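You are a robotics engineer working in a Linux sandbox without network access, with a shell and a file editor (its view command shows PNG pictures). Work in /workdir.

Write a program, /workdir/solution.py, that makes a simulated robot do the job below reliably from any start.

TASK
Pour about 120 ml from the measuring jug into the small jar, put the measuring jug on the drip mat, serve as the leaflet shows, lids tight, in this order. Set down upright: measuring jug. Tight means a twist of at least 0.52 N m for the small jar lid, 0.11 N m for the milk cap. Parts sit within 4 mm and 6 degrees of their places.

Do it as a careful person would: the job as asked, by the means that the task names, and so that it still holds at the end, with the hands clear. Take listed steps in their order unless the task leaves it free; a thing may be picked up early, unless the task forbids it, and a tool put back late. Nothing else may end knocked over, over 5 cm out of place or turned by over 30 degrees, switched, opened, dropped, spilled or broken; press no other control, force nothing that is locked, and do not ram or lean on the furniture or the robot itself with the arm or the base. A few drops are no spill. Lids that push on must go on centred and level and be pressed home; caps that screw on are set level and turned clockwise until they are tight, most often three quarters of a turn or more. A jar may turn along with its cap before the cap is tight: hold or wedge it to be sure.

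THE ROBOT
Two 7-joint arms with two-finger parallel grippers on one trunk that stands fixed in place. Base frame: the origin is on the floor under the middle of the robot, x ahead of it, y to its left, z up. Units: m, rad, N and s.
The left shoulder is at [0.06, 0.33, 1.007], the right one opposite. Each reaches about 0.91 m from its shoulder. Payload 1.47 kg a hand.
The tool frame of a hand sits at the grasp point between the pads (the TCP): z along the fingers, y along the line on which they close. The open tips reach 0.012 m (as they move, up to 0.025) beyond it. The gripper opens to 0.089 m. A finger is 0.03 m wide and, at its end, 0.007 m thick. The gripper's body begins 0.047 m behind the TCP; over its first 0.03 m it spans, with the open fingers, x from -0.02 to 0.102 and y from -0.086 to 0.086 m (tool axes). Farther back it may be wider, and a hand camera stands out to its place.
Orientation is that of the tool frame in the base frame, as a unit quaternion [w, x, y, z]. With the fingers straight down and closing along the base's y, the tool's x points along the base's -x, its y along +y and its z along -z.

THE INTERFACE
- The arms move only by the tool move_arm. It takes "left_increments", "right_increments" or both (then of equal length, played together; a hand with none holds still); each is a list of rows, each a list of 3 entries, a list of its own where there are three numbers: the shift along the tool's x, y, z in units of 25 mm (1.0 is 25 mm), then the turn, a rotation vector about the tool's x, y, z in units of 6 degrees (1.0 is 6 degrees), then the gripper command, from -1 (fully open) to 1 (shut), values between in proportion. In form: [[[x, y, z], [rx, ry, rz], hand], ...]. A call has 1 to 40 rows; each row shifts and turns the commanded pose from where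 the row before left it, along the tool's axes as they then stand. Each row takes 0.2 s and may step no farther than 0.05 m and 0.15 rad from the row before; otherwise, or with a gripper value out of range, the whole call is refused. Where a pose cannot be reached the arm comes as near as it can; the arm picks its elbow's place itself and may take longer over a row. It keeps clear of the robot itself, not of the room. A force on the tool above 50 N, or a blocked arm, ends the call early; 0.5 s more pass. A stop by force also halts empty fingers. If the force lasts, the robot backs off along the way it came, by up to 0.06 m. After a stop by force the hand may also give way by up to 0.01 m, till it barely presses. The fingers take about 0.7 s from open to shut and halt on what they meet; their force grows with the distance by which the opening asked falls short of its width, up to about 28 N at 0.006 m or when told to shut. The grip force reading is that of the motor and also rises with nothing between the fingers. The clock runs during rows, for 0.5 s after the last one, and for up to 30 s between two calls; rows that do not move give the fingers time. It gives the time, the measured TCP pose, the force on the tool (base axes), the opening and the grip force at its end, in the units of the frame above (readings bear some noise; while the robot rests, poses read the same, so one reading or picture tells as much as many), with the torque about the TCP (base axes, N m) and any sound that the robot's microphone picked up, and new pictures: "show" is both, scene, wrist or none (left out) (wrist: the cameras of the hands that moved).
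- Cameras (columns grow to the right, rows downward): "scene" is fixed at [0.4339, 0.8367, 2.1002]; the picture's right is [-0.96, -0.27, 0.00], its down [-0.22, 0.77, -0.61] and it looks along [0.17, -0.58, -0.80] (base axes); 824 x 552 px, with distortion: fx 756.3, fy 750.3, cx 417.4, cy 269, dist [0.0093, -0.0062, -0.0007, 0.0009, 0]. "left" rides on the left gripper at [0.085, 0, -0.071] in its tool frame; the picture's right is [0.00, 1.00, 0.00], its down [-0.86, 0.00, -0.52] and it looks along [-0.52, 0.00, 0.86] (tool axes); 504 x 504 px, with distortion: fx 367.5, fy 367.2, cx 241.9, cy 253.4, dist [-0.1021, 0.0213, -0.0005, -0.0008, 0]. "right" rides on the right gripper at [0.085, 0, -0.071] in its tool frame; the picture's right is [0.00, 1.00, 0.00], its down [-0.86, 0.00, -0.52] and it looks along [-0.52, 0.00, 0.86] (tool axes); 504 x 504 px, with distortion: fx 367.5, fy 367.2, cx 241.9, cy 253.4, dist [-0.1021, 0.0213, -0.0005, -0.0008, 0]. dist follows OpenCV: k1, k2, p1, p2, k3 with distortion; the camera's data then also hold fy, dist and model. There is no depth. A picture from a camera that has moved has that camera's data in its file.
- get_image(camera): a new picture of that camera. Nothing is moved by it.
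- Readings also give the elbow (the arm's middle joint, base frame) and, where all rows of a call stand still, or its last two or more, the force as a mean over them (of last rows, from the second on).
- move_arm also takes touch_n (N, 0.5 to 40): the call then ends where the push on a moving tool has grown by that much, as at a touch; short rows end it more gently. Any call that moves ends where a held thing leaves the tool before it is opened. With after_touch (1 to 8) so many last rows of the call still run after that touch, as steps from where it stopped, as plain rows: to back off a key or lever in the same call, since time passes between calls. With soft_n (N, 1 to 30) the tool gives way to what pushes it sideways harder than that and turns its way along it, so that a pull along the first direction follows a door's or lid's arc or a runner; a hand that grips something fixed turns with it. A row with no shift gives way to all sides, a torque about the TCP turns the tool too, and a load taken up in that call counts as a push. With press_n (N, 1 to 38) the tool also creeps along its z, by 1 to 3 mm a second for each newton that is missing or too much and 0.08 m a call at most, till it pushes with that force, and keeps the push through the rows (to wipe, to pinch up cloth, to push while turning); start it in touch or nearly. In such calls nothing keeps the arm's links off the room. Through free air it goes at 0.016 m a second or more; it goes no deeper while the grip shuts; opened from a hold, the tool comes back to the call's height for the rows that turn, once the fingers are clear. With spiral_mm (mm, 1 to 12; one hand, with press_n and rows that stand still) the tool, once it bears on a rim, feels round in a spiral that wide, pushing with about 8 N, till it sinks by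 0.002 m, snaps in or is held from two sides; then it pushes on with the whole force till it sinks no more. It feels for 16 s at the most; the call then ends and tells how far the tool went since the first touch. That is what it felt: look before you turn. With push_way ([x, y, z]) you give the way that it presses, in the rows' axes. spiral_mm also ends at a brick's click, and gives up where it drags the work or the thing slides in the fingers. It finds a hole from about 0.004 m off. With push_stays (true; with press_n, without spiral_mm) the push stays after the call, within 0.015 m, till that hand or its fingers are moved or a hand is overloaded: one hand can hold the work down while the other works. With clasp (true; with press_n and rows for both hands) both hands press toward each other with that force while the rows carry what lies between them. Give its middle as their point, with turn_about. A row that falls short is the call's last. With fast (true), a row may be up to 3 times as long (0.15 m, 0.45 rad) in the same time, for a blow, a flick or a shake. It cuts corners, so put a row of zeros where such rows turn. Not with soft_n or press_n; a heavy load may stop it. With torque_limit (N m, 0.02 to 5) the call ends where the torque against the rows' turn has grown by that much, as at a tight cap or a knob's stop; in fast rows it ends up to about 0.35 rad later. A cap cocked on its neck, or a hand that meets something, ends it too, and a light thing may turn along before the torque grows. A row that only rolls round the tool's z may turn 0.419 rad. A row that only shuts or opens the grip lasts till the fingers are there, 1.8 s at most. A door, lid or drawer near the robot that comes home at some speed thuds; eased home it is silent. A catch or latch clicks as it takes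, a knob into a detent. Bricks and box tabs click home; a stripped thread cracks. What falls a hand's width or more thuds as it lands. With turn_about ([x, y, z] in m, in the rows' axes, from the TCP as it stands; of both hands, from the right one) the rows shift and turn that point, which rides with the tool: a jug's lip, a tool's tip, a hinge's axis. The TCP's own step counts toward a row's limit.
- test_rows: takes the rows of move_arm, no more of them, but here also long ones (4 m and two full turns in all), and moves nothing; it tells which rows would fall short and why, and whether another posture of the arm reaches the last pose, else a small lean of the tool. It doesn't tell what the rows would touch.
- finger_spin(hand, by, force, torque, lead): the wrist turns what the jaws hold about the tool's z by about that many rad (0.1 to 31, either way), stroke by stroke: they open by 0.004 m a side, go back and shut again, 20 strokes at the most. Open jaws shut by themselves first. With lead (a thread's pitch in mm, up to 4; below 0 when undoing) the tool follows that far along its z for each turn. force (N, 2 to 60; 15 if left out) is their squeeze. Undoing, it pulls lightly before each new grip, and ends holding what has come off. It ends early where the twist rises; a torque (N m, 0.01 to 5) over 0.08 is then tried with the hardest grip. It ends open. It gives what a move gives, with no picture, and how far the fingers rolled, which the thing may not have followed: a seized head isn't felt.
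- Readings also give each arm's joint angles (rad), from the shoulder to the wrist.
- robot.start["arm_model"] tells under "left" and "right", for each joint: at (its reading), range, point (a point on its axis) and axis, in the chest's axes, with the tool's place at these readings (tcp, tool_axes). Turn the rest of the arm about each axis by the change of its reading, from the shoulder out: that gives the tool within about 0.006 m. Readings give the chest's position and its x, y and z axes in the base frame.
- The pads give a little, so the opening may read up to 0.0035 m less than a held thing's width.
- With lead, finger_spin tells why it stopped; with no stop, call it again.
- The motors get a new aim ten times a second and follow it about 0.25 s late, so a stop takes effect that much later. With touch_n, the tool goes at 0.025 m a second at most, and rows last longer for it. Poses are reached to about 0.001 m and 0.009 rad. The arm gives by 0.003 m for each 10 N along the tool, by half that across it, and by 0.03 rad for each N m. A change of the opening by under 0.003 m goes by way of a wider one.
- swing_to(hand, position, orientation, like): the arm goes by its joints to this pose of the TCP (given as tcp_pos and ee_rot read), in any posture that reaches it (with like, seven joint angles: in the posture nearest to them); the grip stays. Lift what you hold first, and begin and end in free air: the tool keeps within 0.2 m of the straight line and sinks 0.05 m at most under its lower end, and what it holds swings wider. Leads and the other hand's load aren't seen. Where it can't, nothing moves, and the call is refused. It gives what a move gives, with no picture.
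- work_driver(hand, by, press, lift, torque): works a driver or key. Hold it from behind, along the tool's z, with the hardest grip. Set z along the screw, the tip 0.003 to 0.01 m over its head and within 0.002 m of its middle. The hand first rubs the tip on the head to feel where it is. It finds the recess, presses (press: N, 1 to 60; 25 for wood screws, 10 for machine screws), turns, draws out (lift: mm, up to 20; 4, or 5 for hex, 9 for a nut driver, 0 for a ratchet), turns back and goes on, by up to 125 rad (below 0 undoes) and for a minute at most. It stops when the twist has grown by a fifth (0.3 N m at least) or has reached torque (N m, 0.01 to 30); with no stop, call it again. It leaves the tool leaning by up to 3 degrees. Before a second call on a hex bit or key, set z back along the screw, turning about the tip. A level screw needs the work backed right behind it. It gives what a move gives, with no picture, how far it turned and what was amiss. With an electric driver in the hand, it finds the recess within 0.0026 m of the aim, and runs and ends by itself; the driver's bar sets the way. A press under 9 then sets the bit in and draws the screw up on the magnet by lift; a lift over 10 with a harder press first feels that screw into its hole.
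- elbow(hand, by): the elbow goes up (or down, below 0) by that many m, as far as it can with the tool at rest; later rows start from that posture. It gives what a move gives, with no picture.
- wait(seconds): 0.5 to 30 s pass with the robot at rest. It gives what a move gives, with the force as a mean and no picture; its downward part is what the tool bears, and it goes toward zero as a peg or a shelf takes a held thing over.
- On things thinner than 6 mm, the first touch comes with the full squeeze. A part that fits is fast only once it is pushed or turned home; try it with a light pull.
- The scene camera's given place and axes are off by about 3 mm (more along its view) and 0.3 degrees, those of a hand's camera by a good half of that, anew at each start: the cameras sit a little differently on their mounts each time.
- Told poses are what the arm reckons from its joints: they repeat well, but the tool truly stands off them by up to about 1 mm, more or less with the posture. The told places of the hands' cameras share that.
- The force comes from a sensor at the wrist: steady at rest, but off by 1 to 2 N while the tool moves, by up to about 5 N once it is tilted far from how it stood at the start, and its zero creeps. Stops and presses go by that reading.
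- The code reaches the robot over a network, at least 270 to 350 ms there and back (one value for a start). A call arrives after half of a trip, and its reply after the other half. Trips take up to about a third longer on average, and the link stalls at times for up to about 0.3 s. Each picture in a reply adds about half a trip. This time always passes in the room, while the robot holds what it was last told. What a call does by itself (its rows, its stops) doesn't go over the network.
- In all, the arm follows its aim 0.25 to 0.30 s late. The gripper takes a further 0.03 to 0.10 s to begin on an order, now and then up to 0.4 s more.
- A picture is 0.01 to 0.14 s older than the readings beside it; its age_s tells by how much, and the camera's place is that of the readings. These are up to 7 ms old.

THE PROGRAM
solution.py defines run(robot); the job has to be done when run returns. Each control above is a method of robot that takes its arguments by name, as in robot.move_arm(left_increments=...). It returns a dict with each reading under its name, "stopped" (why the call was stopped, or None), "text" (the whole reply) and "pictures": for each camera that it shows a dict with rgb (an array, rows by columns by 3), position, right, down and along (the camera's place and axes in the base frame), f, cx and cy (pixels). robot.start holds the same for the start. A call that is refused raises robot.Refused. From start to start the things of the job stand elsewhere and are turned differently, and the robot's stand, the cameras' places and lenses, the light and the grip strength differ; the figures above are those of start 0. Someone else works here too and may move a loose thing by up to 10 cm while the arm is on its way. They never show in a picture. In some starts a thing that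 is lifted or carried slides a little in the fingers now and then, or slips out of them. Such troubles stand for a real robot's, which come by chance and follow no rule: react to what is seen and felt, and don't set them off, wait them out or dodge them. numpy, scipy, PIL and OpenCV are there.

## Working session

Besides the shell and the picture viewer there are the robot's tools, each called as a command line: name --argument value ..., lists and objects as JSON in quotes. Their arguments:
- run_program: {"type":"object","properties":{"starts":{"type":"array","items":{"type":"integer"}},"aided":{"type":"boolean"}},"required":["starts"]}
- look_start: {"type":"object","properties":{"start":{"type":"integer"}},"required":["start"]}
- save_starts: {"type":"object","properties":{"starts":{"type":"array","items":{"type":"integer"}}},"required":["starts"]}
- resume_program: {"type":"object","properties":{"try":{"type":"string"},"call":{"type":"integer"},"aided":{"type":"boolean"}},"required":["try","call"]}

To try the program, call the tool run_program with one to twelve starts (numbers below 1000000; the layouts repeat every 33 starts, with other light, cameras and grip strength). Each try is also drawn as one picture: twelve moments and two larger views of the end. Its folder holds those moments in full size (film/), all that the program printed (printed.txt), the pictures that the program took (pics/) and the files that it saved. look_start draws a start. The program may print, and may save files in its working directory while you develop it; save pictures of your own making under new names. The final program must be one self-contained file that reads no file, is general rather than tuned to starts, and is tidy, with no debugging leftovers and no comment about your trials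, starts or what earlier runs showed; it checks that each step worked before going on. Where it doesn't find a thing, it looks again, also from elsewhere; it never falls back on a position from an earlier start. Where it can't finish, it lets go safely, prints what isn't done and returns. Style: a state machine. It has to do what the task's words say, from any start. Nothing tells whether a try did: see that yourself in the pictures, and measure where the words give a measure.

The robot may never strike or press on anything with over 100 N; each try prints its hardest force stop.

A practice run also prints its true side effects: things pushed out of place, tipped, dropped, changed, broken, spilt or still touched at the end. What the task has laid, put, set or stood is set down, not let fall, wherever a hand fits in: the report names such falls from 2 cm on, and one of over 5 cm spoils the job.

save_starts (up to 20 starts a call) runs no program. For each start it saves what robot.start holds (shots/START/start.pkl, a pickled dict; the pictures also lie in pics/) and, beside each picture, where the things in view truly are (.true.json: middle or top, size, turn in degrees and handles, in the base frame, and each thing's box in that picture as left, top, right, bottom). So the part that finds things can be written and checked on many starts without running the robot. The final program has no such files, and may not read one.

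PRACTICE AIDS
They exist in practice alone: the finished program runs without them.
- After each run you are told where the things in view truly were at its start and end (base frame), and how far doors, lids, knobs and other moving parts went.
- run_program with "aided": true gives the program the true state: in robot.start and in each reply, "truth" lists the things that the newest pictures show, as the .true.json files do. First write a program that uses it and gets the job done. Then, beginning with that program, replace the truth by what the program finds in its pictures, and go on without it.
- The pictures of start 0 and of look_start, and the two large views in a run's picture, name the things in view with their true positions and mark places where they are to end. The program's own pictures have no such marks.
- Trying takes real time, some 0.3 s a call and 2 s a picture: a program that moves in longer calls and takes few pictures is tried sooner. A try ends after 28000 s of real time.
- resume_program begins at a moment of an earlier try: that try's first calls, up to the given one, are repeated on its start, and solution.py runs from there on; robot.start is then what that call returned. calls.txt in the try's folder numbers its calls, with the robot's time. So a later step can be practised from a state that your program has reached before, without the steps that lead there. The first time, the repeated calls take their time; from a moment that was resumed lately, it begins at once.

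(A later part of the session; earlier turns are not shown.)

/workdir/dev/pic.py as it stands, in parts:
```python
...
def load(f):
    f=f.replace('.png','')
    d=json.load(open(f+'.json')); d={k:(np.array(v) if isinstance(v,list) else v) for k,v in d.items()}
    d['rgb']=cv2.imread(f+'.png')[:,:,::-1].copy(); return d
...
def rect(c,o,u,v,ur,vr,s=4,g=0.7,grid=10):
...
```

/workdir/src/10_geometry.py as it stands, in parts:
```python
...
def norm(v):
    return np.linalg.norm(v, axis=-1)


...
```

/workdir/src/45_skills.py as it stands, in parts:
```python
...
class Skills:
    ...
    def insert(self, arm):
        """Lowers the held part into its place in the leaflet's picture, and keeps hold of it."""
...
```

```bash
cd /workdir && cat src/45_skills.py src/50_job.py
```

```text
# ------------------------------------------------------------------------------------------------- skills

APPROACH, HOVER = 0.06, 0.045
CAMERA_PLACE, CAMERA_PITCH = np.array([0.085, 0, -0.071]), 31


def on_handle(point, pitch):
    return tool_pose(point, 180, pitch)


class Choice:
    """A planned way to pick a thing up."""

    def __init__(self, arm, thing, grasp, plan, cost):
        self.arm, self.thing, self.grasp, self.plan, self.cost = arm, thing, grasp, plan, cost


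def cheapest(options):
    return sorted(options, key=lambda option: option.cost)


class Skills:
    """Looking, picking, placing and screwing. Each skill checks its outcome and raises Setback if it is amiss."""

    def __init__(self, robot):
        self.robot = robot
        readings = dict(robot.start)
        self.left, self.right = self.arms = [Arm(robot, name, readings) for name in ("left", "right")]
        self.left.other, self.right.other = self.right, self.left
        self.eyes = Eyes(robot, self.arms)
        self.room = None
        self.rests = {}

    # Getting about

    def rest(self, arm):
        """The posture in which an arm waits beside the robot."""
        if arm not in self.rests:
            side = arm.model.side
            postures = arm.model.solve(tool_pose((0.2, 0.62 * side, 1.22), 50 * side, 90)[None])[0]
            self.rests[arm] = postures[np.argmin(arm.model.strain(postures) + abs(postures[:, [2, 4]]).sum(1))]
        return self.rests[arm]

    def resting(self, arm):
        return arm.outline(self.rest(arm), hand_balls([OPEN]))

    def travel(self, arm, posture):
        upright = None
        if arm.held and lean_of(arm.pose @ arm.hold) < 10 and lean_of(arm.model.tool(posture) @ arm.hold) < 10:
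            upright = (arm.hold[:3, 2], 22 if arm.held in (JUG, JAR) else 50)
        return arm.travel(posture, self.room.blocks(arm.held), upright)

    def park(self, arm):
        if abs(arm.posture - self.rest(arm)).max() > 0.25 and not self.travel(arm, self.rest(arm)):
            raise Setback(f"the {arm.name} arm found no way back")

    def go(self, arm, plans, purpose):
        """Takes the arm to the beginning of the first plan that it can get to."""
        for plan in plans[:6]:
            if self.travel(arm, plan.first):
                self.check_grip(arm)
                return plan
        raise Setback(f"the {arm.name} arm found no way to {purpose}")

    # Looking

    def view_plans(self, arm, point, distance, slope, heading=None):
        """Plans that point the hand's camera at a point, looking down by slope and along heading if it can."""
        eye = CAMERA_PLACE + distance * spin(-np.radians(CAMERA_PITCH) * Y) @ Z
        strokes, costs = [], []
        for way, extra in itertools.product(ALL_ROUND, (0, -15, 15)):
            for tool in (tool_pose(point, way, slope + extra - CAMERA_PITCH),
                         tool_pose(point, way + 180, 180 - slope - extra - CAMERA_PITCH)):
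                strokes.append([tool @ frame(-eye)])
                costs.append(abs(extra) / 15 + (0 if heading is None else abs(wrap(way - heading)) / 40))
        return arm.rate(strokes, hand_balls([OPEN]), self.room.blocks(), costs, self.resting(arm.other), breadth=30)

    def view(self, arm, point, distance, slope=60, heading=None):
        self.go(arm, self.view_plans(arm, point, distance, slope, heading), "a viewpoint")
        return self.eyes.shoot(arm.name)

    def sight(self, arm, thing, picture):
        """Brings a thing's pose up to date from a close picture."""
        before = thing.pose
        thing.pose = self.eyes.track(thing, [picture], before)
        if norm(origin(thing.pose) - origin(before)) > 0.012 or norm(turn_between(before, thing.pose)) > 0.25:
            raise Setback(f"the {thing.name} has moved")

    # Picking and placing

    def grasp_plans(self, arm, poses, options, blocks, near=None):
        """For each grasp that the arm can make on a thing at one of the poses, the best plan to come and lift it."""
        pairs = list(itertools.product(options, poses))
        pairs = [(grasp, pose @ grasp.tool) for grasp, pose in pairs if abs((pose @ grasp.tool)[2, 1]) < 0.15]
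        if not pairs:
            return {}
        strokes = [[backed(tool, APPROACH), tool, shifted(tool, HOVER * Z)] for _, tool in pairs]
        hand = hand_balls([options[0].opening, options[0].width])
        plans = arm.rate(strokes, hand, blocks, [grasp.cost / 2 for grasp, _ in pairs], self.resting(arm.other), near,
                         breadth=100)
        return {pairs[plan.index][0]: plan for plan in plans[::-1]}

    def choices(self, thing, targets, options=None, arms=None, but=()):
        """Ways to pick a thing up so that it can be put at one of the targets, the best first."""
        blocks, found = self.room.blocks(thing, *but), []
        for arm in arms or self.arms:
            picks = self.grasp_plans(arm, thing.alike([thing.pose]), options or GRASPS[thing], blocks)
            places = self.grasp_plans(arm, thing.alike(targets), list(picks), blocks)
            found += [Choice(arm, thing, grasp, picks[grasp], picks[grasp].cost + places[grasp].cost
                             + 0.3 * abs(picks[grasp].last - places[grasp].last).max()) for grasp in places]
        return cheapest(found)

    def close_on(self, arm, thing, grasp, tool):
        """From the beginning of a stroke: has a last look at a thing, moves in and shuts the fingers on it."""
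        arm.grip(grasp.opening)
        aim = inverse(thing.pose) @ tool
        self.sight(arm, thing, self.eyes.shoot(arm.name))
        tool = thing.pose @ aim
        arm.move(backed(tool, 0.04))
        arm.move(tool, step=0.008)
        self.squeeze(arm, thing, grasp)

    def squeeze(self, arm, thing, grasp):
        arm.grip(0)
        if not -0.005 < arm.width - grasp.width < 0.004:
            width = arm.width
            arm.grip(grasp.opening)
            raise Setback(f"the fingers shut to {width / MM:.0f} mm on the {thing.name}")

    def pick(self, choices, thing):
        """Picks a thing up in the first of the ways that the arm can get to; returns the arm."""
        for choice in choices[:6]:
            arm = choice.arm
            self.park(arm.other)
            if self.travel(arm, choice.plan.first):
                self.close_on(arm, thing, choice.grasp, choice.plan.stroke[1])
                self.lift(arm, thing, choice.grasp)
                return arm
        raise Setback(f"no hand can get at the {thing.name}")

    def lift(self, arm, thing, grasp):
        arm.held, arm.hold, arm.grasp = thing, inverse(arm.pose) @ thing.pose, grasp
        arm.hold[1, 3] = 0
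        arm.move(shifted(arm.pose, HOVER * Z), step=0.009)
        self.check_grip(arm)

    @staticmethod
    def check_grip(arm):
        if arm.held and arm.width < max(arm.grasp.width - 0.008, arm.grasp.width / 2):
            raise Setback(f"the {arm.held.name} slipped out of the fingers")

    def lower(self, arm, goal, force=4.0):
        """Lowers the tool until what it holds bears on something; tells how far above the goal that is."""
        for _ in range(4):
            before = arm.pose[2, 3]
            reply = arm.probe(shifted(arm.pose, (goal[2, 3] - 0.004 - before) * Z), step=0.003, touch_n=force)
            short = arm.pose[2, 3] - goal[2, 3]
            if not reply["stopped"] or short < 0.001 or before - arm.pose[2, 3] < 0.001:
                break
        self.check_grip(arm)
        return short

    def release(self, arm):
        """Lets go of what the hand holds and draws back from it."""
        thing, pose = arm.held, arm.pose @ arm.hold
        arm.grip(arm.grasp.opening)
        thing.pose = frame(origin(pose), yaw_of(pose)) if lean_of(pose) < 8 else pose
        arm.held = None
        arm.move(backed(arm.pose, APPROACH), step=0.012)

    def hover(self, arm, targets, but=()):
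        """Brings the held thing over one of the targets; returns that target and a picture from there."""
        thing = arm.held
        targets = thing.alike(targets)
        tools = [target @ inverse(arm.hold) for target in targets]
        plans = arm.rate([[shifted(tool, HOVER * Z), tool, backed(tool, APPROACH)] for tool in tools],
                         hand_balls([arm.grasp.opening, arm.grasp.width]), self.room.blocks(thing, *but))
        plan = self.go(arm, plans, f"put the {thing.name} down")
        picture = self.eyes.shoot(arm.name)
        arm.hold = self.eyes.in_hand(arm, picture)
        return targets[plan.index], picture

    def set_down(self, arm, targets):
        """Stands the held thing at one of the targets."""
        thing = arm.held
        target, _ = self.hover(arm, targets)
        goal = target @ inverse(arm.hold)
        arm.move(shifted(goal, 0.015 * Z), step=0.01)
        if self.lower(arm, goal) > 0.01:
            raise Setback(f"the {thing.name} met something on its way down")
        self.release(arm)
        self.sight(arm, thing, self.eyes.shoot(arm.name))

    def insert(self, arm):
        """Lowers the held part into its place in the leaflet's picture, and keeps hold of it."""
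        part = arm.held
        base, place = PLACES[part]
        target, picture = self.hover(arm, [base.pose @ place], [] if base is BOARD else [base])
        place = inverse(base.pose) @ target
        self.sight(arm, base, picture)
        goal = base.pose @ place @ inverse(arm.hold)
        depth = base.height - place[2, 3]
        for _ in range(2):
            arm.move(shifted(goal, (depth + 0.005) * Z), step=0.008)
        allowance = 0.0025 + PROUD.get(part, 0)
        if self.lower(arm, goal) > allowance:
            arm.stay(3, press_n=5, spiral_mm=4, push_way=(-arm.pose[2, :3]).tolist())
            if self.lower(arm, goal) > allowance:
                raise Setback(f"the {part.name} did not go into its place")

    # Screwing

    def twist_plans(self, arm, lid, seat, sense, but, other=None):
        """Plans to grip a lid on its seat and turn it (sense 1: anticlockwise) as far as the arm can in one go."""
        options = list(itertools.product(TWISTS[lid], ALL_ROUND))
        found = []
        for sweep, cost in ((200, 0), (120, 0.5), (70, 1.5), (35, 4)):
            if found and found[0].cost < cost + 1:
                break
            strokes = [[seat @ frame(yaw=yaw + sense * angle) @ grasp.tool for angle in np.linspace(0, sweep, 6)]
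                       for grasp, yaw in options]
            plans = arm.rate([[shifted(stroke[0], 0.035 * Z)] + stroke for stroke in strokes],
                             hand_balls([TWISTS[lid][0].opening]), self.room.blocks(lid, *but),
                             [grasp.cost + cost for grasp, _ in options], other, breadth=40)
            for plan in plans:
                plan.grasp, plan.sweep = options[plan.index][0], sense * sweep
            found = cheapest(found + plans)
        return found

    @staticmethod
    def swivel(arm, centre, angle, pace, **options):
        """Turns the tool about the vertical through a point, by pace degrees a row."""
        pose, count = arm.pose, int(np.ceil(abs(angle) / pace))
        up = pose[2, :3]
        if "press_n" in options:
            options["push_way"] = (-up).tolist()
        pivot = apply(inverse(pose), (centre[0], centre[1], pose[2, 3]))
        return arm.play([[[0, 0, 0], (up * angle / count / 6).tolist(), arm.command()]] * count,
                        turn_about=pivot.tolist(), **options)

    def hold_plans(self, place, sense, yaws=ALL_ROUND):
        """Ways for the right hand to hold the jar by its handle while the left one turns the lid, the best first."""
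        options = list(itertools.product(JAR_BY_HANDLE, yaws))
        tools = [frame(place, yaw) @ grasp.tool for grasp, yaw in options]
        blocks = self.room.blocks(CLOSED_JAR) + [post(place, 0.055, place[2] + 0.135, place[2] + 0.4)]
        hand = hand_balls([JAR_BY_HANDLE[0].opening, JAR_BY_HANDLE[0].width])
        found = []
        for plan in self.right.rate([[backed(tool, APPROACH), tool] for tool in tools], hand, blocks,
                                    [grasp.cost for grasp, _ in options], self.resting(self.left))[:8]:
            if found and found[0].cost < plan.cost + 2.5:
                break
            holding = self.right.outline(plan.last, hand_balls([JAR_BY_HANDLE[0].width]))
            twists = self.twist_plans(self.left, LID, frame(place) @ PLACES[LID][1], sense, [CLOSED_JAR], holding)
            if twists:
                plan.grasp, plan.yaw = options[plan.index]
                plan.cost += twists[0].cost
                found = cheapest(found + [plan])
        return found


# ------------------------------------------------------------------------------------------------ the job

SPOUT = np.array([-0.051, 0, 0.122])
# The spout's way while the jug tips: the tilt, how far it stays short of the jar's axis, its height over the rim.
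POUR_PATH = np.array([(0, 0.045, 0.06), (30, 0.026, 0.045), (55, 0.013, 0.024), (70, 0.011, 0.016), (88, 0.010, 0.012)])
RETRIES = 5


def pouring(jar, heading, tilt):
    """The jug's pose when it is tipped toward heading over a jar that stands at a point."""
    short, height = (np.interp(tilt, POUR_PATH[:, 0], POUR_PATH[:, k]) for k in (1, 2))
    lip = frame(jar + (JAR.height + height) * Z - short * direction(heading), heading + 180)
    return turned(lip, lip[:3, 1], -tilt) @ frame(-SPOUT)


class Job(Skills):
    """The state machine. Each state does one step, checks it, and names the next state."""

    def run(self):
        state, setbacks = self.survey, 0
        while state:
            try:
                state, setbacks = state(), 0
            except Setback as setback:
                print(f"{state.__name__}: {setback}")
                setbacks += 1
                if setbacks > RETRIES:
                    return
                self.recover()

    def recover(self):
        for arm in self.arms:
            try:
                self.check_grip(arm)
            except Setback:
                arm.held = None

    def holding(self, thing):
        return next((arm for arm in self.arms if arm.held is thing), None)

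    def survey(self):
        return self.stage_jar

    def stage_jar(self):
        """Stands the jar where two hands can open it and the jug can be tipped over it."""
        jar = CLOSED_JAR
        within = [(self.left.model.shoulder, 0.575), (self.right.model.shoulder, 0.86)]
        found = []
        for number, spot in enumerate(self.room.free_spots(0.048, origin(jar.pose), within, jar)[:14]):
            pours = self.pour_plans(self.left, spot, inverse(JUG_BY_HANDLE[1].tool))
            yaws = [yaw for yaw in ALL_ROUND
                    if distance_to(self.room.clutter(jar), apply(frame(spot, yaw), (0.055, 0, 0.02))) > 0.025]
            holds = pours and self.hold_plans(spot, 1, yaws)
            choices = holds and self.choices(jar, [frame(spot, holds[0].yaw)])
            if choices:
                found.append((pours[0].cost + holds[0].cost + choices[0].cost, frame(spot, holds[0].yaw), choices))
                found.sort(key=lambda option: option[0])
            if found and found[0][0] < 7 + number:
                break
        if not found:
            raise Setback("there is no room to open the jar")
        _, target, choices = found[0]
        self.set_down(self.holding(jar) or self.pick(choices, jar), [target])
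        return self.open_jar

    def hold_jar(self, sense):
        jar = CLOSED_JAR
        self.park(self.left)
        plan = self.go(self.right, self.hold_plans(origin(jar.pose), sense, [yaw_of(jar.pose)]), "the jar's handle")
        self.close_on(self.right, jar, plan.grasp, plan.stroke[1])

    def let_go_of_jar(self):
        self.right.grip(JAR_BY_HANDLE[0].opening)
        self.right.move(backed(self.right.pose, APPROACH))

    def open_jar(self):
        arm = self.left
        self.hold_jar(1)
        seat = CLOSED_JAR.pose @ PLACES[LID][1]
        plan = self.go(arm, self.twist_plans(arm, LID, seat, 1, [CLOSED_JAR]), "the jar's lid")
        self.unscrew(arm, plan, seat)
        JAR.pose, LID.pose, CLOSED_JAR.pose = CLOSED_JAR.pose, arm.pose @ inverse(plan.grasp.tool), None
        self.lift(arm, LID, plan.grasp)
        self.let_go_of_jar()
        return self.lay_lid_aside

    def lay_lid_aside(self):
        self.park(self.right)
        spots = [spot for spot in self.room.free_spots(0.05, np.array([0.45, 0.3, COUNTER]), [(self.left.model.shoulder, 0.62)], LID)
                 if norm(spot - origin(JAR.pose)) > 0.13]
        self.set_down(self.left, [frame(spot) for spot in spots[:3]])
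        return self.take_jug

    def pour_plans(self, arm, jar, hold, near=None):
        strokes = [[pouring(jar, heading, tilt) @ inverse(hold) for tilt in POUR_PATH[:, 0]] for heading in ALL_ROUND]
        hand = np.concatenate([hand_balls([JUG_BY_HANDLE[0].width]), JUG.balls(hold)])
        return arm.rate(strokes, hand, self.room.blocks(JUG, JAR, CLOSED_JAR), 0.0, self.resting(arm.other), near)

    def on_mat(self):
        return [MAT.pose @ frame(MAT.height * Z, yaw) for yaw in ALL_ROUND]

    def take_jug(self):
        choices = []
        for choice in self.choices(JUG, self.on_mat(), JUG_BY_HANDLE):
            pours = self.pour_plans(choice.arm, origin(JAR.pose), inverse(choice.grasp.tool), choice.plan.last)
            if pours:
                choice.cost += pours[0].cost
                choices.append(choice)
        self.pick(cheapest(choices), JUG)
        return self.pour

    def put_jug_on_mat(self):
        arm = self.holding(JUG)
        self.park(arm.other)
        self.set_down(arm, self.on_mat())
        return self.seat_jar

    def place(self, part):
        """Brings a part to its place; returns the arm, which still holds it."""
        base, place = PLACES[part]
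        arm = self.holding(part) or self.pick(self.choices(part, [base.pose @ place], but=[] if base is BOARD else [base]), part)
        self.insert(arm)
        return arm

    def seat(self, part):
        arm = self.place(part)
        self.release(arm)
        self.sight(arm, part, self.eyes.shoot(arm.name))

    def seat_jar(self):
        self.seat(JAR)
        return self.fit_lid


def run(robot):
    Job(robot).run()
```

```bash
cd /workdir && for f in dev/exp2.py dev/log.py dev/res.py dev/tpose.py dev/teyes.py dev/off.py dev/mock.py dev/pic.py dev/mont.py tmp/tr.py dev/lg.sh; do echo "#### $f"; cat $f; done
```

```text
#### dev/exp2.py

BS={15:(.615,.13),10:(.615,.18),32:(.615,.18),25:(.615,.23),9:(.665,.03)}
class Exp(Job):
    def survey(s):
        for t in THINGS: t.pose=tpose(t,s.eyes.T)
        JAR.pose=LID.pose=None; BOARD.pose=frame([*BS[startno()%33],.9],-90)
        if HOLDER.pose is None: HOLDER.pose=TAG.pose@frame([-.082,0,-.008])
        s.room=Room(origin(BOARD.pose))
        if RESUMED: return s.open_jar
        s.park(s.right)
        for arm,V in((s.left,[(.15,.05),(-.14,0),(-.15,.27)]),(s.right,[(.14,-.1),(-.15,-.12),(-.14,-.37)])):
            for v in V: s.view(arm,s.room.centre+[*v,0],.36,55)
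            s.park(arm)
        return s.stage_jar if startno()%33==25 else s.small
    def unscrew(s,a,plan,seat):
        c=origin(seat); a.grip(plan.grasp.opening)
        for k in range(8):
            a.move(shifted(plan.stroke[1],Z*(.01+.001*k)*(k>0)),step=.008); a.grip(0)
            s.swivel(a,c,plan.sweep,8 if k else 4); s.eyes.shoot('right'); s.eyes.say(JAR,LID)
            r=a.probe(shifted(a.pose,.012*Z),step=.002,touch_n=4); s.right.stay(2)
            if not r['stopped'] and abs(a.reading('force')[2])<1.5: break
            a.grip(plan.grasp.opening); s.swivel(a,c,-plan.sweep,8)
        plan.grasp=GRASPS[LID][0]
    def pour(s):
        a=s.holding(JUG); c=origin(JAR.pose); P=s.pour_plans(a,c,a.hold); plan=s.go(a,P,'pour'); h=ALL_ROUND[plan.index]; log('heading',h,'jar',c,'hold',a.hold.round(4).tolist())
        s.eyes.shoot(a.name); s.eyes.say(JUG,JAR)
        rest=s.resting; s.resting=lambda arm:tuple(np.concatenate(x) for x in zip(a.outline(plan.first),a.outline(plan.last),a.outline((plan.first+plan.last)/2)))
        s.view(a.other,c+Z*.06,.22,15); s.resting=rest
        to=lambda t:pouring(c,h,t)@inverse(a.hold)
        a.move(to(30),to(45),turn=.07)
        for t in (55,60,64,67,70,72,74,76,78,80):
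            a.move(to(t),turn=.02); log('TILT',t,lean_of(a.pose@a.hold)); s.eyes.shoot(a.other.name); s.eyes.say(JUG,JAR)
            a.call('wait',seconds=2.0); log('   mean',a.reading('mean force'))
            s.eyes.shoot(a.other.name)
            if t in(64,72,80): s.eyes.shoot(a.name)
        a.move(to(70),to(55),to(30),to(0),turn=.09); a.call('wait',seconds=1.0); s.eyes.shoot(a.name); s.eyes.shoot(a.other.name)
        return s.put_jug_on_mat
    def screw(s,lid,press,limit):
        a=s.place(lid); s.release(a); base,pl=PLACES[lid]; s.eyes.shoot(a.name); s.eyes.say(lid,base); seat=base.pose@pl; c=origin(seat)
        plan=s.go(a,s.twist_plans(a,lid,seat,-1,[base]),'lid')
        for k in range(6):
            a.move(plan.stroke[1],step=.008); a.grip(0)
            for j in range(2):
                r=s.swivel(a,c,plan.sweep/2,8,press_n=press,torque_limit=limit)
                if r['stopped']: return a,c,plan
            s.eyes.shoot(a.name); s.eyes.say(lid,base)
            if (k+1)*-plan.sweep>700: break
            a.grip(plan.grasp.opening); s.swivel(a,c,-plan.sweep,8)
        return a,c,plan
    def fit_lid(s):
        a,c,plan=s.screw(LID,12,.12); s.eyes.shoot(a.name); s.eyes.say(JAR,LID)
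        a.grip(.08); a.move(shifted(a.pose,Z*.04)); CLOSED_JAR.pose=tpose(CLOSED_JAR,s.eyes.T); JAR.pose=LID.pose=None
        H=s.hold_plans(origin(CLOSED_JAR.pose),-1); d=wrap(H[0].yaw-yaw_of(CLOSED_JAR.pose)); seat=CLOSED_JAR.pose@PLACES[LID][1]
        plan=s.go(a,s.twist_plans(a,LID,seat,np.sign(d),[CLOSED_JAR]),'lid'); a.move(plan.stroke[1],step=.008); a.grip(0); s.swivel(a,c,d,8); a.grip(.08); a.move(shifted(a.pose,Z*.04))
        s.eyes.shoot(a.name); s.eyes.say(JAR,LID); CLOSED_JAR.pose=tpose(CLOSED_JAR,s.eyes.T)
        s.hold_jar(-1)
        plan=s.go(a,s.twist_plans(a,LID,seat,-1,[CLOSED_JAR]),'lid'); a.move(plan.stroke[1],step=.008); a.grip(0)
        for i in range(25):
            s.swivel(a,c,-4,2)
            if a.reading('moment')[2]>1.5: break
        s.right.stay(2); s.eyes.shoot('right'); s.eyes.say(JAR,LID,BOARD); a.grip(.08); a.move(shifted(a.pose,Z*.04)); s.let_go_of_jar()
    def small(s):
        s.seat(BOTTLE)
        a,c,plan=s.screw(CAP,12,.08)
        for f in(12,12,18,18,24,24,30,30,30): s.swivel(a,c,-6,1.5,press_n=f,push_stays=True); s.eyes.shoot(a.name); s.eyes.say(CAP,BOTTLE)
        a.grip(.05); a.move(shifted(a.pose,Z*.05))
        return s.small2
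    def small2(s):
        s.seat(VIAL)
        a=s.place(CORK); s.release(a); s.eyes.shoot(a.name); s.eyes.say(CORK,VIAL); a.grip(0)
        top=shifted(a.pose,[0,0,.912+.053+.021+.0243-a.pose[2,3]]); a.move(shifted(top,Z*.01))
        s.lower(a,top)
        for f in(8,12,16,20,25,30,36): a.stay(5,press_n=f,push_stays=True)
        a.move(shifted(a.pose,Z*.06)); s.eyes.shoot(a.name); s.eyes.say(CORK,VIAL)
        return s.small3
    def small3(s):
        s.seat(STRAW); return s.small4
    def small4(s):
        s.seat(STIRRER); return s.small5
    def small5(s):
        s.seat(TAG)
RETRIES=1
def run(robot):
    global RESUMED
    RESUMED='arm_model' not in robot.start or robot.start['time_s']>1; fixstart(robot)
    if RESUMED:
        robot.start['truth']=T25+robot.get_image(camera='scene')['truth']+robot.get_image(camera='right')['truth']
    Exp(robot).run(); log('real',time.time()-_T0)

T25=[{"name": "measuring jug", "centre": [0.78, 0.071, 0.961], "yaw": 102.0, "tilt": 0}, {"name": "small jar", "centre": [0.392, -0.19, 0.951], "yaw": -108.0, "tilt": 0}, {"name": "drip mat", "centre": [0.59, 0.005, 0.903], "yaw": -90.0, "tilt": 0}, {"name": "little milk bottle", "centre": [0.532, 0.61, 0.937], "yaw": 165.0, "tilt": 0}, {"name": "syrup vial", "centre": [0.368, 0.346, 0.931], "yaw": -179.0, "tilt": 0}, {"name": "steel straw", "centre": [0.48, 0.106, 0.988], "yaw": -90.0, "tilt": 0}, {"name": "wooden stirrer", "centre": [0.48, 0.066, 0.983], "yaw": -90.0, "tilt": 0}, {"name": "order tag", "centre": [0.48, 0.188, 0.931], "yaw": -90.0, "tilt": 0}, {"name": "small jar lid", "centre": [0.397, -0.175, 0.998], "yaw": -108.0, "tilt": 0}, {"name": "milk cap", "centre": [0.56, 0.513, 0.907], "yaw": -27.0, "tilt": 0}, {"name": "vial cork", "centre": [0.475, 0.445, 0.918], "yaw":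 -157.0, "tilt": 0}, {"name": "pump collar", "centre": [0.41, 0.0, 0.909], "yaw": -84.0, "tilt": 0}, {"name": "garnish holder", "centre": [0.48, 0.27, 0.915], "yaw": -90.0, "tilt": 0}]
#### dev/log.py

import os,json,time,traceback
np.set_printoptions(precision=4,suppress=True,linewidth=170)
def startno(): return int(os.getcwd().split('start')[-1].split('_')[0])
_LOG=open('log.txt','w',buffering=1); _T0=time.time()
def log(*a): print(*a,file=_LOG)
def _call(self,control,**k):
    r=getattr(self.robot,control)(**k); self.readings.update(r); h=self.name
    st=[f.name for f in traceback.extract_stack()[:-1] if f.name not in('play','probe','stay','run','<module>','main','_w','_run_code','_run_module_as_main')][-3:]
    n=len(k.get(h+'_increments',[]))
    ex={a:b for a,b in r.items() if not a.startswith(('left','right','chest','time_s','stop','text','pictures','truth','scene','arm_model'))}
    log(f"{r['time_s']:.1f} {h[0]} {'/'.join(st)} n{n}",*[f'{a}={b}' for a,b in k.items() if a in('touch_n','press_n','torque_limit','spiral_mm')],*[str(r[h+'_'+a]).replace(' ','') for a in('tcp_pos','force','moment','width','grasp_force')],f"y{yaw_of(self.pose):.1f}",(r['stopped'] or '').split(': ',1)[-1][:45],ex or '',*[l for l in r['text'].split('\n') if any(w in l.lower() for w in('sound','click','thud','crack','heard','microph'))])
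    return r
Arm.call=_call
#### dev/res.py

import pickle
def fixstart(robot):
    if 'arm_model' not in robot.start: robot.start['arm_model']=ARMM
class Rig:
    def __init__(s,robot):
        fixstart(robot); s.robot=robot; rd=dict(robot.start); s.L,s.R=Arm(robot,'left',rd),Arm(robot,'right',rd); s.L.other=s.R; s.R.other=s.L; s.L.call('wait',seconds=.5)
    def tr(s,cam,*names):
        r=s.robot.get_image(camera=cam); N={t['name']:t for t in r['truth']}
        log('   TRUE',*[(n,N[n]['centre'],N[n]['yaw'],N[n]['tilt']) for n in names if n in N]); return N
ARMM={"left": {"point": [[0.06, 0.33, 0.0], [0.06, 0.33, 0.0], [0.0059, 0.3785, 0.2838], [0.0427, 0.3435, 0.2969], [0.2527, 0.1424, 0.4939], [0.2527, 0.1424, 0.4939], [0.3077, 0.0898, 0.397]], "range": [[-3.05433, 3.05433], [-2.02458, 2.05949], [-3.05433, 3.05433], [-0.05236, 3.15905], [-3.05433, 3.05433], [-1.65806, 3.10669], [-3.05433, 3.05433]]}, "right": {"point": [[0.06, -0.33, 0.0], [0.06, -0.33, 0.0], [0.001, -0.3832, 0.282], [0.0396, -0.3506, 0.2963], [0.2277, -0.1937, 0.5479], [0.2277, -0.1937, 0.5479], [0.2859, -0.1448, 0.451]], "range": [[-3.05433, 3.05433], [-2.02458, 2.05949], [-3.05433, 3.05433], [-0.05236, 3.15905], [-3.05433, 3.05433], [-1.65806, 3.10669], [-3.05433, 3.05433]]}}
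#### dev/tpose.py
TNAME={'closed jar':'small jar','jar lid':'small jar lid','milk bottle':'little milk bottle','cork':'vial cork','straw':'steel straw','stirrer':'wooden stirrer'}
def tpose(th,T):
    t=T.get(TNAME.get(th.name,th.name))
    if t is None: return None
    c=np.array(t['centre'],float)
    if th in(JUG,JAR,CLOSED_JAR): c=c-(.016 if th is JUG else .0158)*direction(t['yaw'])
    p=frame(c,t['yaw'])
    if t['tilt']>8: p=turned(p,p[:3,1],t['tilt'])
    return backed(p,(JAR if th is CLOSED_JAR else th).height/2)
#### dev/teyes.py

class Eyes:
    def __init__(s,robot,arms): s.robot=robot; s.T={t['name']:t for t in robot.start['truth']}; s.n=0
    def shoot(s,name):
        r=s.robot.get_image(camera=name); s.T.update({t['name']:t for t in r['truth']}); s.new={t['name'] for t in r['truth']}
        s.n+=1; json.dump(r['truth'],open(f'truth{s.n:03d}.json','w')); log('PIC',s.n,name); return r['pictures'][name]
    def say(s,*th):
        for t in th:
            n=TNAME.get(t.name,t.name); d=s.T.get(n); log('   TRUE',n,d and (d['centre'],d['yaw'],d['tilt']),'' if n in s.new else 'OLD',{k:v for k,v in (d or {}).items() if k not in('name','centre','size','yaw','tilt','foot_top_z','box','handles')} or '')
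    def track(s,thing,pics,pose):
        s.say(thing); p=tpose(thing,s.T)
        if p is None or TNAME.get(thing.name,thing.name) not in s.new: return pose
        if abs(p[2,3]-pose[2,3])<.001: p[2,3]=pose[2,3]
        return frame(origin(p),yaw_of(pose)) if len(thing.turns)>1 else p
    def in_hand(s,arm,pic):
        s.say(arm.held); log('   belief',apply(arm.pose@arm.hold,Z*arm.held.height/2)); return arm.hold
#### dev/off.py
# offline helpers: exec src, set poses from truth
import sys,glob,pickle,time
sys.path.insert(0,'/workdir/tmp')
from tr import truth,board
for _f in sorted(glob.glob('/workdir/src/[0-9]*.py')): exec(compile(open(_f).read(),_f,'exec'))
exec(open('/workdir/dev/tpose.py').read())
np.set_printoptions(precision=3,suppress=True,linewidth=170)
class Rb:
    class Refused(Exception): pass
    def __init__(s,i): s.start=pickle.load(open(f'/workdir/shots/{i}/start.pkl','rb'))
def setup(i):
    T=truth(i)
    for t in THINGS: t.pose=tpose(t,T)
    JAR.pose=LID.pose=None; BOARD.pose=frame([*board(i),.9],-90)
    if HOLDER.pose is None: HOLDER.pose=TAG.pose@frame([-.082,0,-.008])
    return Room(origin(BOARD.pose))
#### dev/mock.py
# kinematic stand-in for the robot (no contacts): catches exceptions and planning failures offline
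import sys,pickle,os,numpy as np
sys.path.insert(0,'/workdir/tmp'); from tr import truth
n=int(sys.argv[1]); os.makedirs(f'/workdir/tmp/mock_start{n}',exist_ok=True); os.chdir(f'/workdir/tmp/mock_start{n}')
G={}; exec(compile(open('/workdir/solution.py').read(),'/workdir/solution.py','exec'),G); globals().update({k:v for k,v in G.items() if k[0]!='_'})
class Mock:
    class Refused(Exception): pass
    def __init__(s):
        s.start=pickle.load(open(f'/workdir/shots/{n%33}/start.pkl','rb')); s.start['truth']=list(truth(n%33).values()); s.r={k:v for k,v in s.start.items() if k not in('truth',)}
        s.m={h:ArmModel(s.start['arm_model'][h],1.0071*Z) for h in('left','right')}
    def set(s,h,q):
        assert np.isfinite(q).all(),'lost'
        p=s.m[h].tool(q); s.r.update({h+'_joint angles':q,h+'_tcp_pos':origin(p).round(4).tolist(),h+'_ee_rot':np.roll(Rotation.from_matrix(p[:3,:3]).as_quat(),1)}); return dict(s.r)
    def swing_to(s,hand,position,orientation,like): s.r['time_s']+=1.5+abs(np.array(like)-s.r[hand+'_joint angles']).max(); return s.set(hand,np.array(like))
    def wait(s,seconds): return dict(s.r)
    def get_image(s,camera): return {'pictures':s.start['pictures'],'truth':[]}
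    def move_arm(s,turn_about=(0,0,0),**k):
        h='left' if 'left_increments' in k else 'right'; q=np.array(s.r[h+'_joint angles']); p=s.m[h].tool(q)@frame(turn_about); P=[]
        for d,w,g in k[h+'_increments']:
            m=frame(np.array(d)*.025); m[:3,:3]=spin(np.radians(w)*6); p=p@m; P.append(p@frame(-np.array(turn_about)))
        s.r[h+'_width']=(1-g)/2*.089; s.r['time_s']+=.85+.2*len(P)
        return s.set(h,s.m[h].track(q[None],np.array([P]))[0,-1])
def sq(self,arm,thing,grasp): arm.grip(grasp.width)
Skills.squeeze=sq; Skills.check_grip=lambda s,a:0
G['run'](Mock())
#### dev/pic.py
import json,cv2,numpy as np
def load(f):
    f=f.replace('.png','')
    d=json.load(open(f+'.json')); d={k:(np.array(v) if isinstance(v,list) else v) for k,v in d.items()}
    d['rgb']=cv2.imread(f+'.png')[:,:,::-1].copy(); return d
def proj(c,P):
    P=np.asarray(P,float); d=P-c['position']; z=d@c['along']; x=d@c['right']/z; y=d@c['down']/z
    k1,k2,p1,p2,k3=c['dist']; r=x*x+y*y; f=1+k1*r+k2*r*r
    return np.stack([c['f']*(x*f+2*p1*x*y+p2*(r+2*x*x))+c['cx'],c['fy']*(y*f+p1*(r+2*y*y)+2*p2*x*y)+c['cy']],-1)
def rect(c,o,u,v,ur,vr,s=4,g=0.7,grid=10):
    # u to the right, v up; ranges in mm
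    U,V=np.meshgrid(np.arange(ur[0],ur[1],1/s),np.arange(vr[1],vr[0],-1/s))
    P=np.array(o)+U[...,None]*np.array(u)/1000+V[...,None]*np.array(v)/1000
    m=proj(c,P).astype(np.float32)
    im=cv2.remap(c['rgb'][:,:,::-1].copy(),m[...,0],m[...,1],cv2.INTER_CUBIC); im=(255*(im/255.)**g).astype(np.uint8)
    for a in range(-500,500,grid):
        for b in range(-500,500,grid):
            cv2.circle(im,(int((a-ur[0])*s),int((vr[1]-b)*s)),1 if a and b else 2,(0,255,255),-1)
        if a%(2*grid)==0:
            cv2.putText(im,str(a),(int((a-ur[0])*s)-8,12),0,.35,(0,255,0)); cv2.putText(im,str(a),(0,int((vr[1]-a)*s)+4),0,.35,(0,255,0))
    return im
#### dev/mont.py
#!/usr/bin/env python3
import sys,cv2,numpy as np
# mont.py out cols scale gamma files...
out,cols,sc,g=sys.argv[1],int(sys.argv[2]),float(sys.argv[3]),float(sys.argv[4])
ims=[]
for f in sys.argv[5:]:
    crop=None
    if ':' in f: f,c=f.split(':'); crop=list(map(int,c.split(',')))
    i=cv2.imread(f)
    if crop: i=i[crop[1]:crop[3],crop[0]:crop[2]]
    i=cv2.resize(i,None,fx=sc,fy=sc,interpolation=cv2.INTER_CUBIC if sc>1 else cv2.INTER_AREA)
    i=(255*(i/255.)**g).astype(np.uint8)
    cv2.putText(i,f.split('/')[-1][:-4],(3,14),0,0.45,(0,255,255),1)
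    ims.append(i)
H=max(i.shape[0] for i in ims);W=max(i.shape[1] for i in ims)
ims=[np.pad(i,((0,H-i.shape[0]),(0,W-i.shape[1]),(0,0))) for i in ims]
while len(ims)%cols: ims.append(ims[0]*0)
cv2.imwrite(out,np.vstack([np.hstack(ims[i:i+cols]) for i in range(0,len(ims),cols)]))
#### tmp/tr.py
import json
def truth(i):
    T={}
    for c in ['scene','left','right']:
        for t in json.load(open(f'/workdir/shots/{i}/pics/000_{c}.true.json'))['things']: T[t['name']]=t
    return T
def board(i):
    import numpy as np
    T=truth(i)
    if 'serving board' in T: return np.array(T['serving board']['centre'][:2])
    if 'pump collar' in T: return (np.array(T['pump collar']['centre'][:2])+[.205,.23]).round(3)
    return {0:np.array([.715,.08]),26:np.array([.615,-.02])}.get(i)
#### dev/lg.sh
#!/bin/bash
# compact log view: lg.sh file
grep -v -e PIC -e 'travel' -e 'close_on/move' -e 'close_on/grip' -e 'release/' -e 'insert/move' -e 'lift/move' $1 | sed 's/the force on the tool changed by as much.*/TOUCH/; s/little milk //; s/small //; s/measuring //' | cut -c1-170 | awk '/^   /{printf " |%s",$0;next}{printf "\n%s",$0}' | sed 's/  */ /g; s/TRUE //g; s/\b0\././g; s/, /,/g'
```

```bash
cd /workdir
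P=runs/010_start25/pics; ls $P | grep png | tr '\n' ' '; python3 dev/mont.py tmp/m.png 4 0.75 0.8 $P/127_right.png $P/133_right.png $P/137_right.png $P/142_right.png $P/147_right.png $P/152_right.png $P/156_right.png $P/162_right.png $P/166_right.png $P/171_right.png $P/175_right.png $P/181_right.png
```

```text
045_scene.png 046_right.png 049_right.png 063_right.png 073_right.png 082_right.png 092_right.png 106_left.png 112_left.png 116_left.png 125_left.png 127_right.png 131_right.png 133_right.png 135_right.png 137_right.png 140_right.png 142_right.png 143_left.png 145_right.png 147_right.png 150_right.png 152_right.png 154_right.png 156_right.png 157_left.png 160_right.png 162_right.png 164_right.png 166_right.png 168_right.png 171_right.png 173_right.png 175_right.png 176_left.png 179_left.png 181_right.png 184_left.png 189_left.png 194_left.png 202_left.png 208_left.png 213_left.png 220_left.png 228_left.png 235_left.png 245_left.png 251_right.png 286_right.png 
```

View /workdir/tmp/m.png

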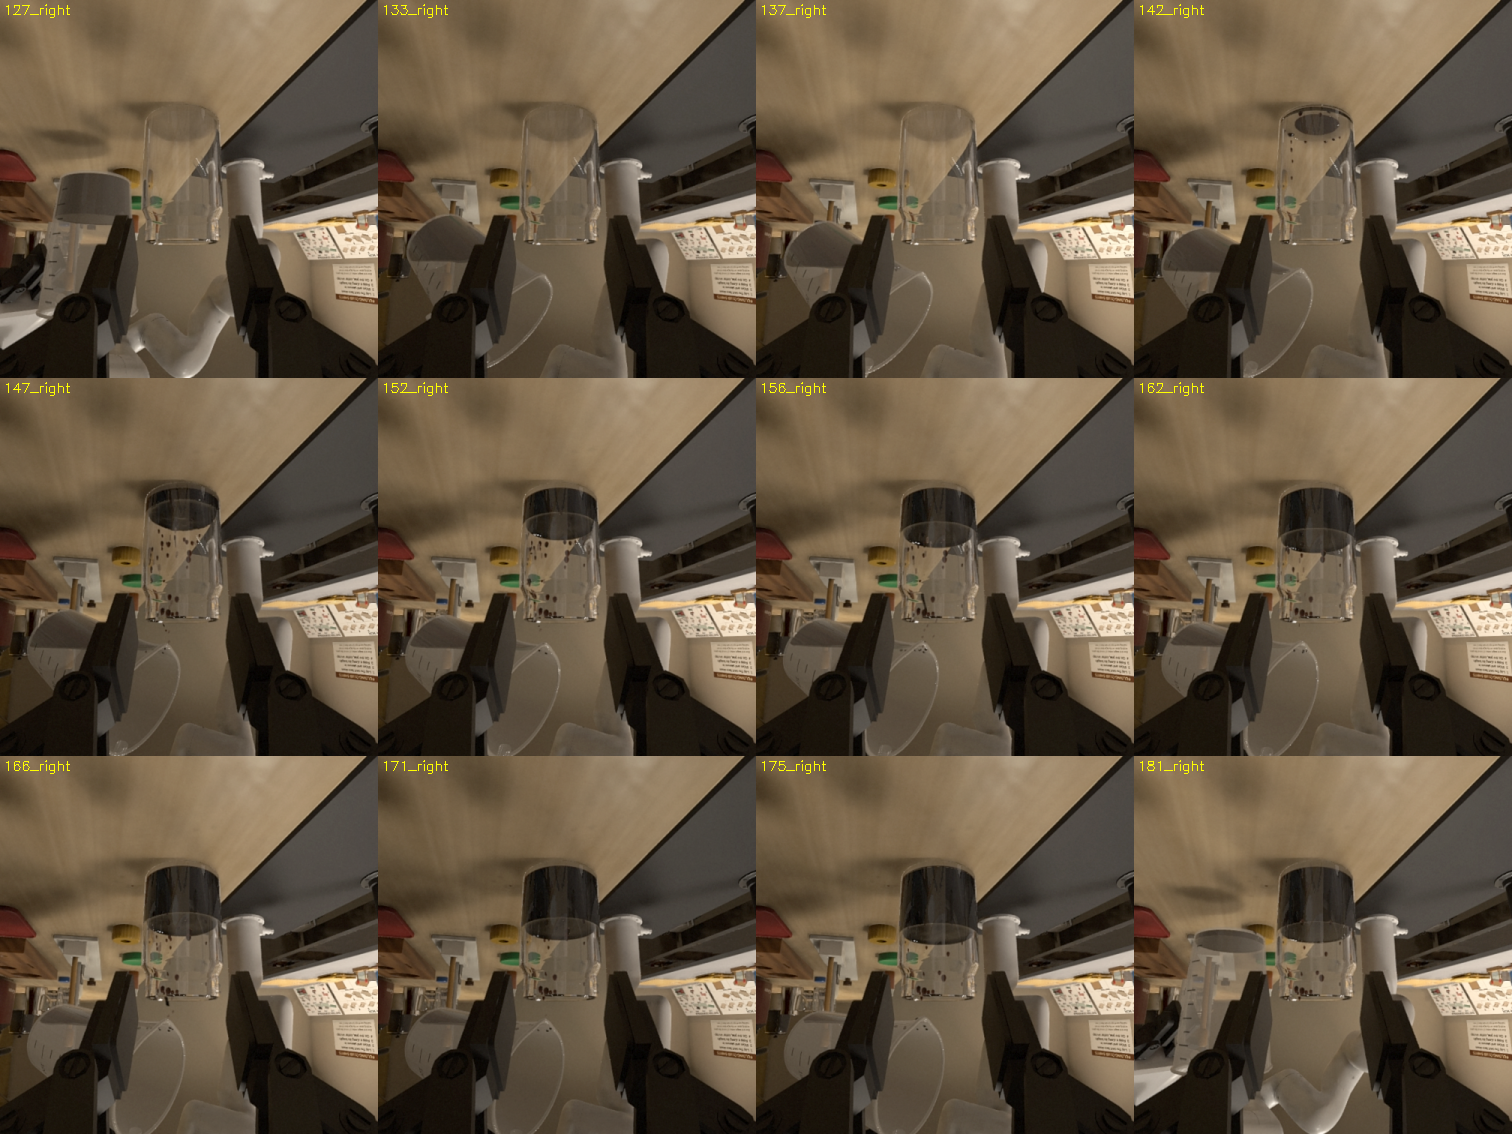

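```bash
cd /workdir && cat > tmp/lv.py <<'EOF'
import sys; sys.path.insert(0,'dev')
from pic import *
P='runs/010_start25/pics/'
o=np.array([.3742,-.1542,.9]); ims=[]
for n in (127,142,145,147,150,152,156,162,164,166,171,181):
    c=load(P+f'{n}_right'); d=o-c['position']; d[2]=0; d/=np.linalg.norm(d); u=np.cross(d,[0,0,1])
    im=rect(c,o,u,[0,0,1],(-60,60),(-20,125),s=3); cv2.putText(im,str(n),(150,30),0,.6,(0,255,255)); ims.append(im)
print(c['position'],c['along'])
cv2.imwrite('tmp/m.png',np.vstack([np.hstack(ims[i:i+4]) for i in range(0,12,4)]))
EOF
python3 tmp/lv.py; cat runs/010_start25/printed.txt | head; ls runs/010_start25; grep -i -e 'ml' runs/010_start25/*.txt | head -5; python3 -c "
import json
for n in (12,30,37):
  for t in json.load(open(f'/workdir/runs/010_start25/truth{n:03d}.json')):
    if 'ju' in t['name'] or 'jar' in t['name']: print(n,t)"
```

```text
[ 0.428  -0.3593  1.0169] [-0.2484  0.9342 -0.256 ]
calls.txt
film
film.png
log.txt
pics
printed.txt
solution.py
truth001.json
truth002.json
truth003.json
truth004.json
truth005.json
truth006.json
truth007.json
truth008.json
truth009.json
truth010.json
truth011.json
truth012.json
truth013.json
truth014.json
truth015.json
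truth016.json
truth017.json
truth018.json
truth019.json
truth020.json
truth021.json
truth022.json
truth023.json
truth024.json
truth025.json
truth026.json
truth027.json
truth028.json
truth029.json
truth030.json
truth031.json
truth032.json
truth033.json
truth034.json
truth035.json
truth036.json
truth037.json
truth038.json
truth039.json
truth040.json
truth041.json
truth042.json
truth043.json
truth044.json
truth045.json
truth046.json
truth047.json
12 {'name': 'measuring jug', 'centre': [0.446, -0.082, 1.046], 'size': [0.117, 0.085, 0.122], 'yaw': 46.0, 'tilt': 56, 'foot_top_z': [0.962, 1.129], 'handles': [[0.459, -0.069, 1.097]]}
12 {'name': 'small jar', 'centre': [0.362, -0.142, 0.951], 'size': [0.095, 0.064, 0.102], 'yaw': 135.0, 'tilt': 0, 'foot_top_z': [0.9, 1.002], 'handles': [[0.334, -0.113, 0.953]]}
12 {'name': 'small jar lid', 'centre': [0.376, 0.161, 0.907], 'size': [0.064, 0.064, 0.014], 'yaw': 85.0, 'tilt': 0, 'foot_top_z': [0.9, 0.914]}
30 {'name': 'measuring jug', 'centre': [0.435, -0.095, 1.069], 'size': [0.117, 0.085, 0.122], 'yaw': 48.0, 'tilt': 78, 'foot_top_z': [0.999, 1.139], 'handles': [[0.433, -0.096, 1.123]]}
30 {'name': 'small jar', 'centre': [0.362, -0.142, 0.951], 'size': [0.095, 0.064, 0.102], 'yaw': 135.0, 'tilt': 0, 'foot_top_z': [0.9, 1.002], 'handles': [[0.334, -0.113, 0.953]]}
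30 {'name': 'small jar lid', 'centre': [0.376, 0.161, 0.907], 'size': [0.064, 0.064, 0.014], 'yaw': 85.0, 'tilt': 0, 'foot_top_z': [0.9, 0.914]}
37 {'name': 'measuring jug', 'centre': [0.593, 0.02, 0.965], 'size': [0.117, 0.085, 0.122], 'yaw': 75.0, 'tilt': 0, 'foot_top_z': [0.904, 1.026], 'handles': [[0.607, 0.071, 0.978]]}
37 {'name': 'small jar', 'centre': [0.362, -0.142, 0.951], 'size': [0.095, 0.064, 0.102], 'yaw': 135.0, 'tilt': 0, 'foot_top_z': [0.9, 1.002], 'handles': [[0.334, -0.113, 0.953]]}
37 {'name': 'small jar lid', 'centre': [0.376, 0.161, 0.907], 'size': [0.064, 0.064, 0.014], 'yaw': 85.0, 'tilt': 0, 'foot_top_z': [0.9, 0.914]}
```

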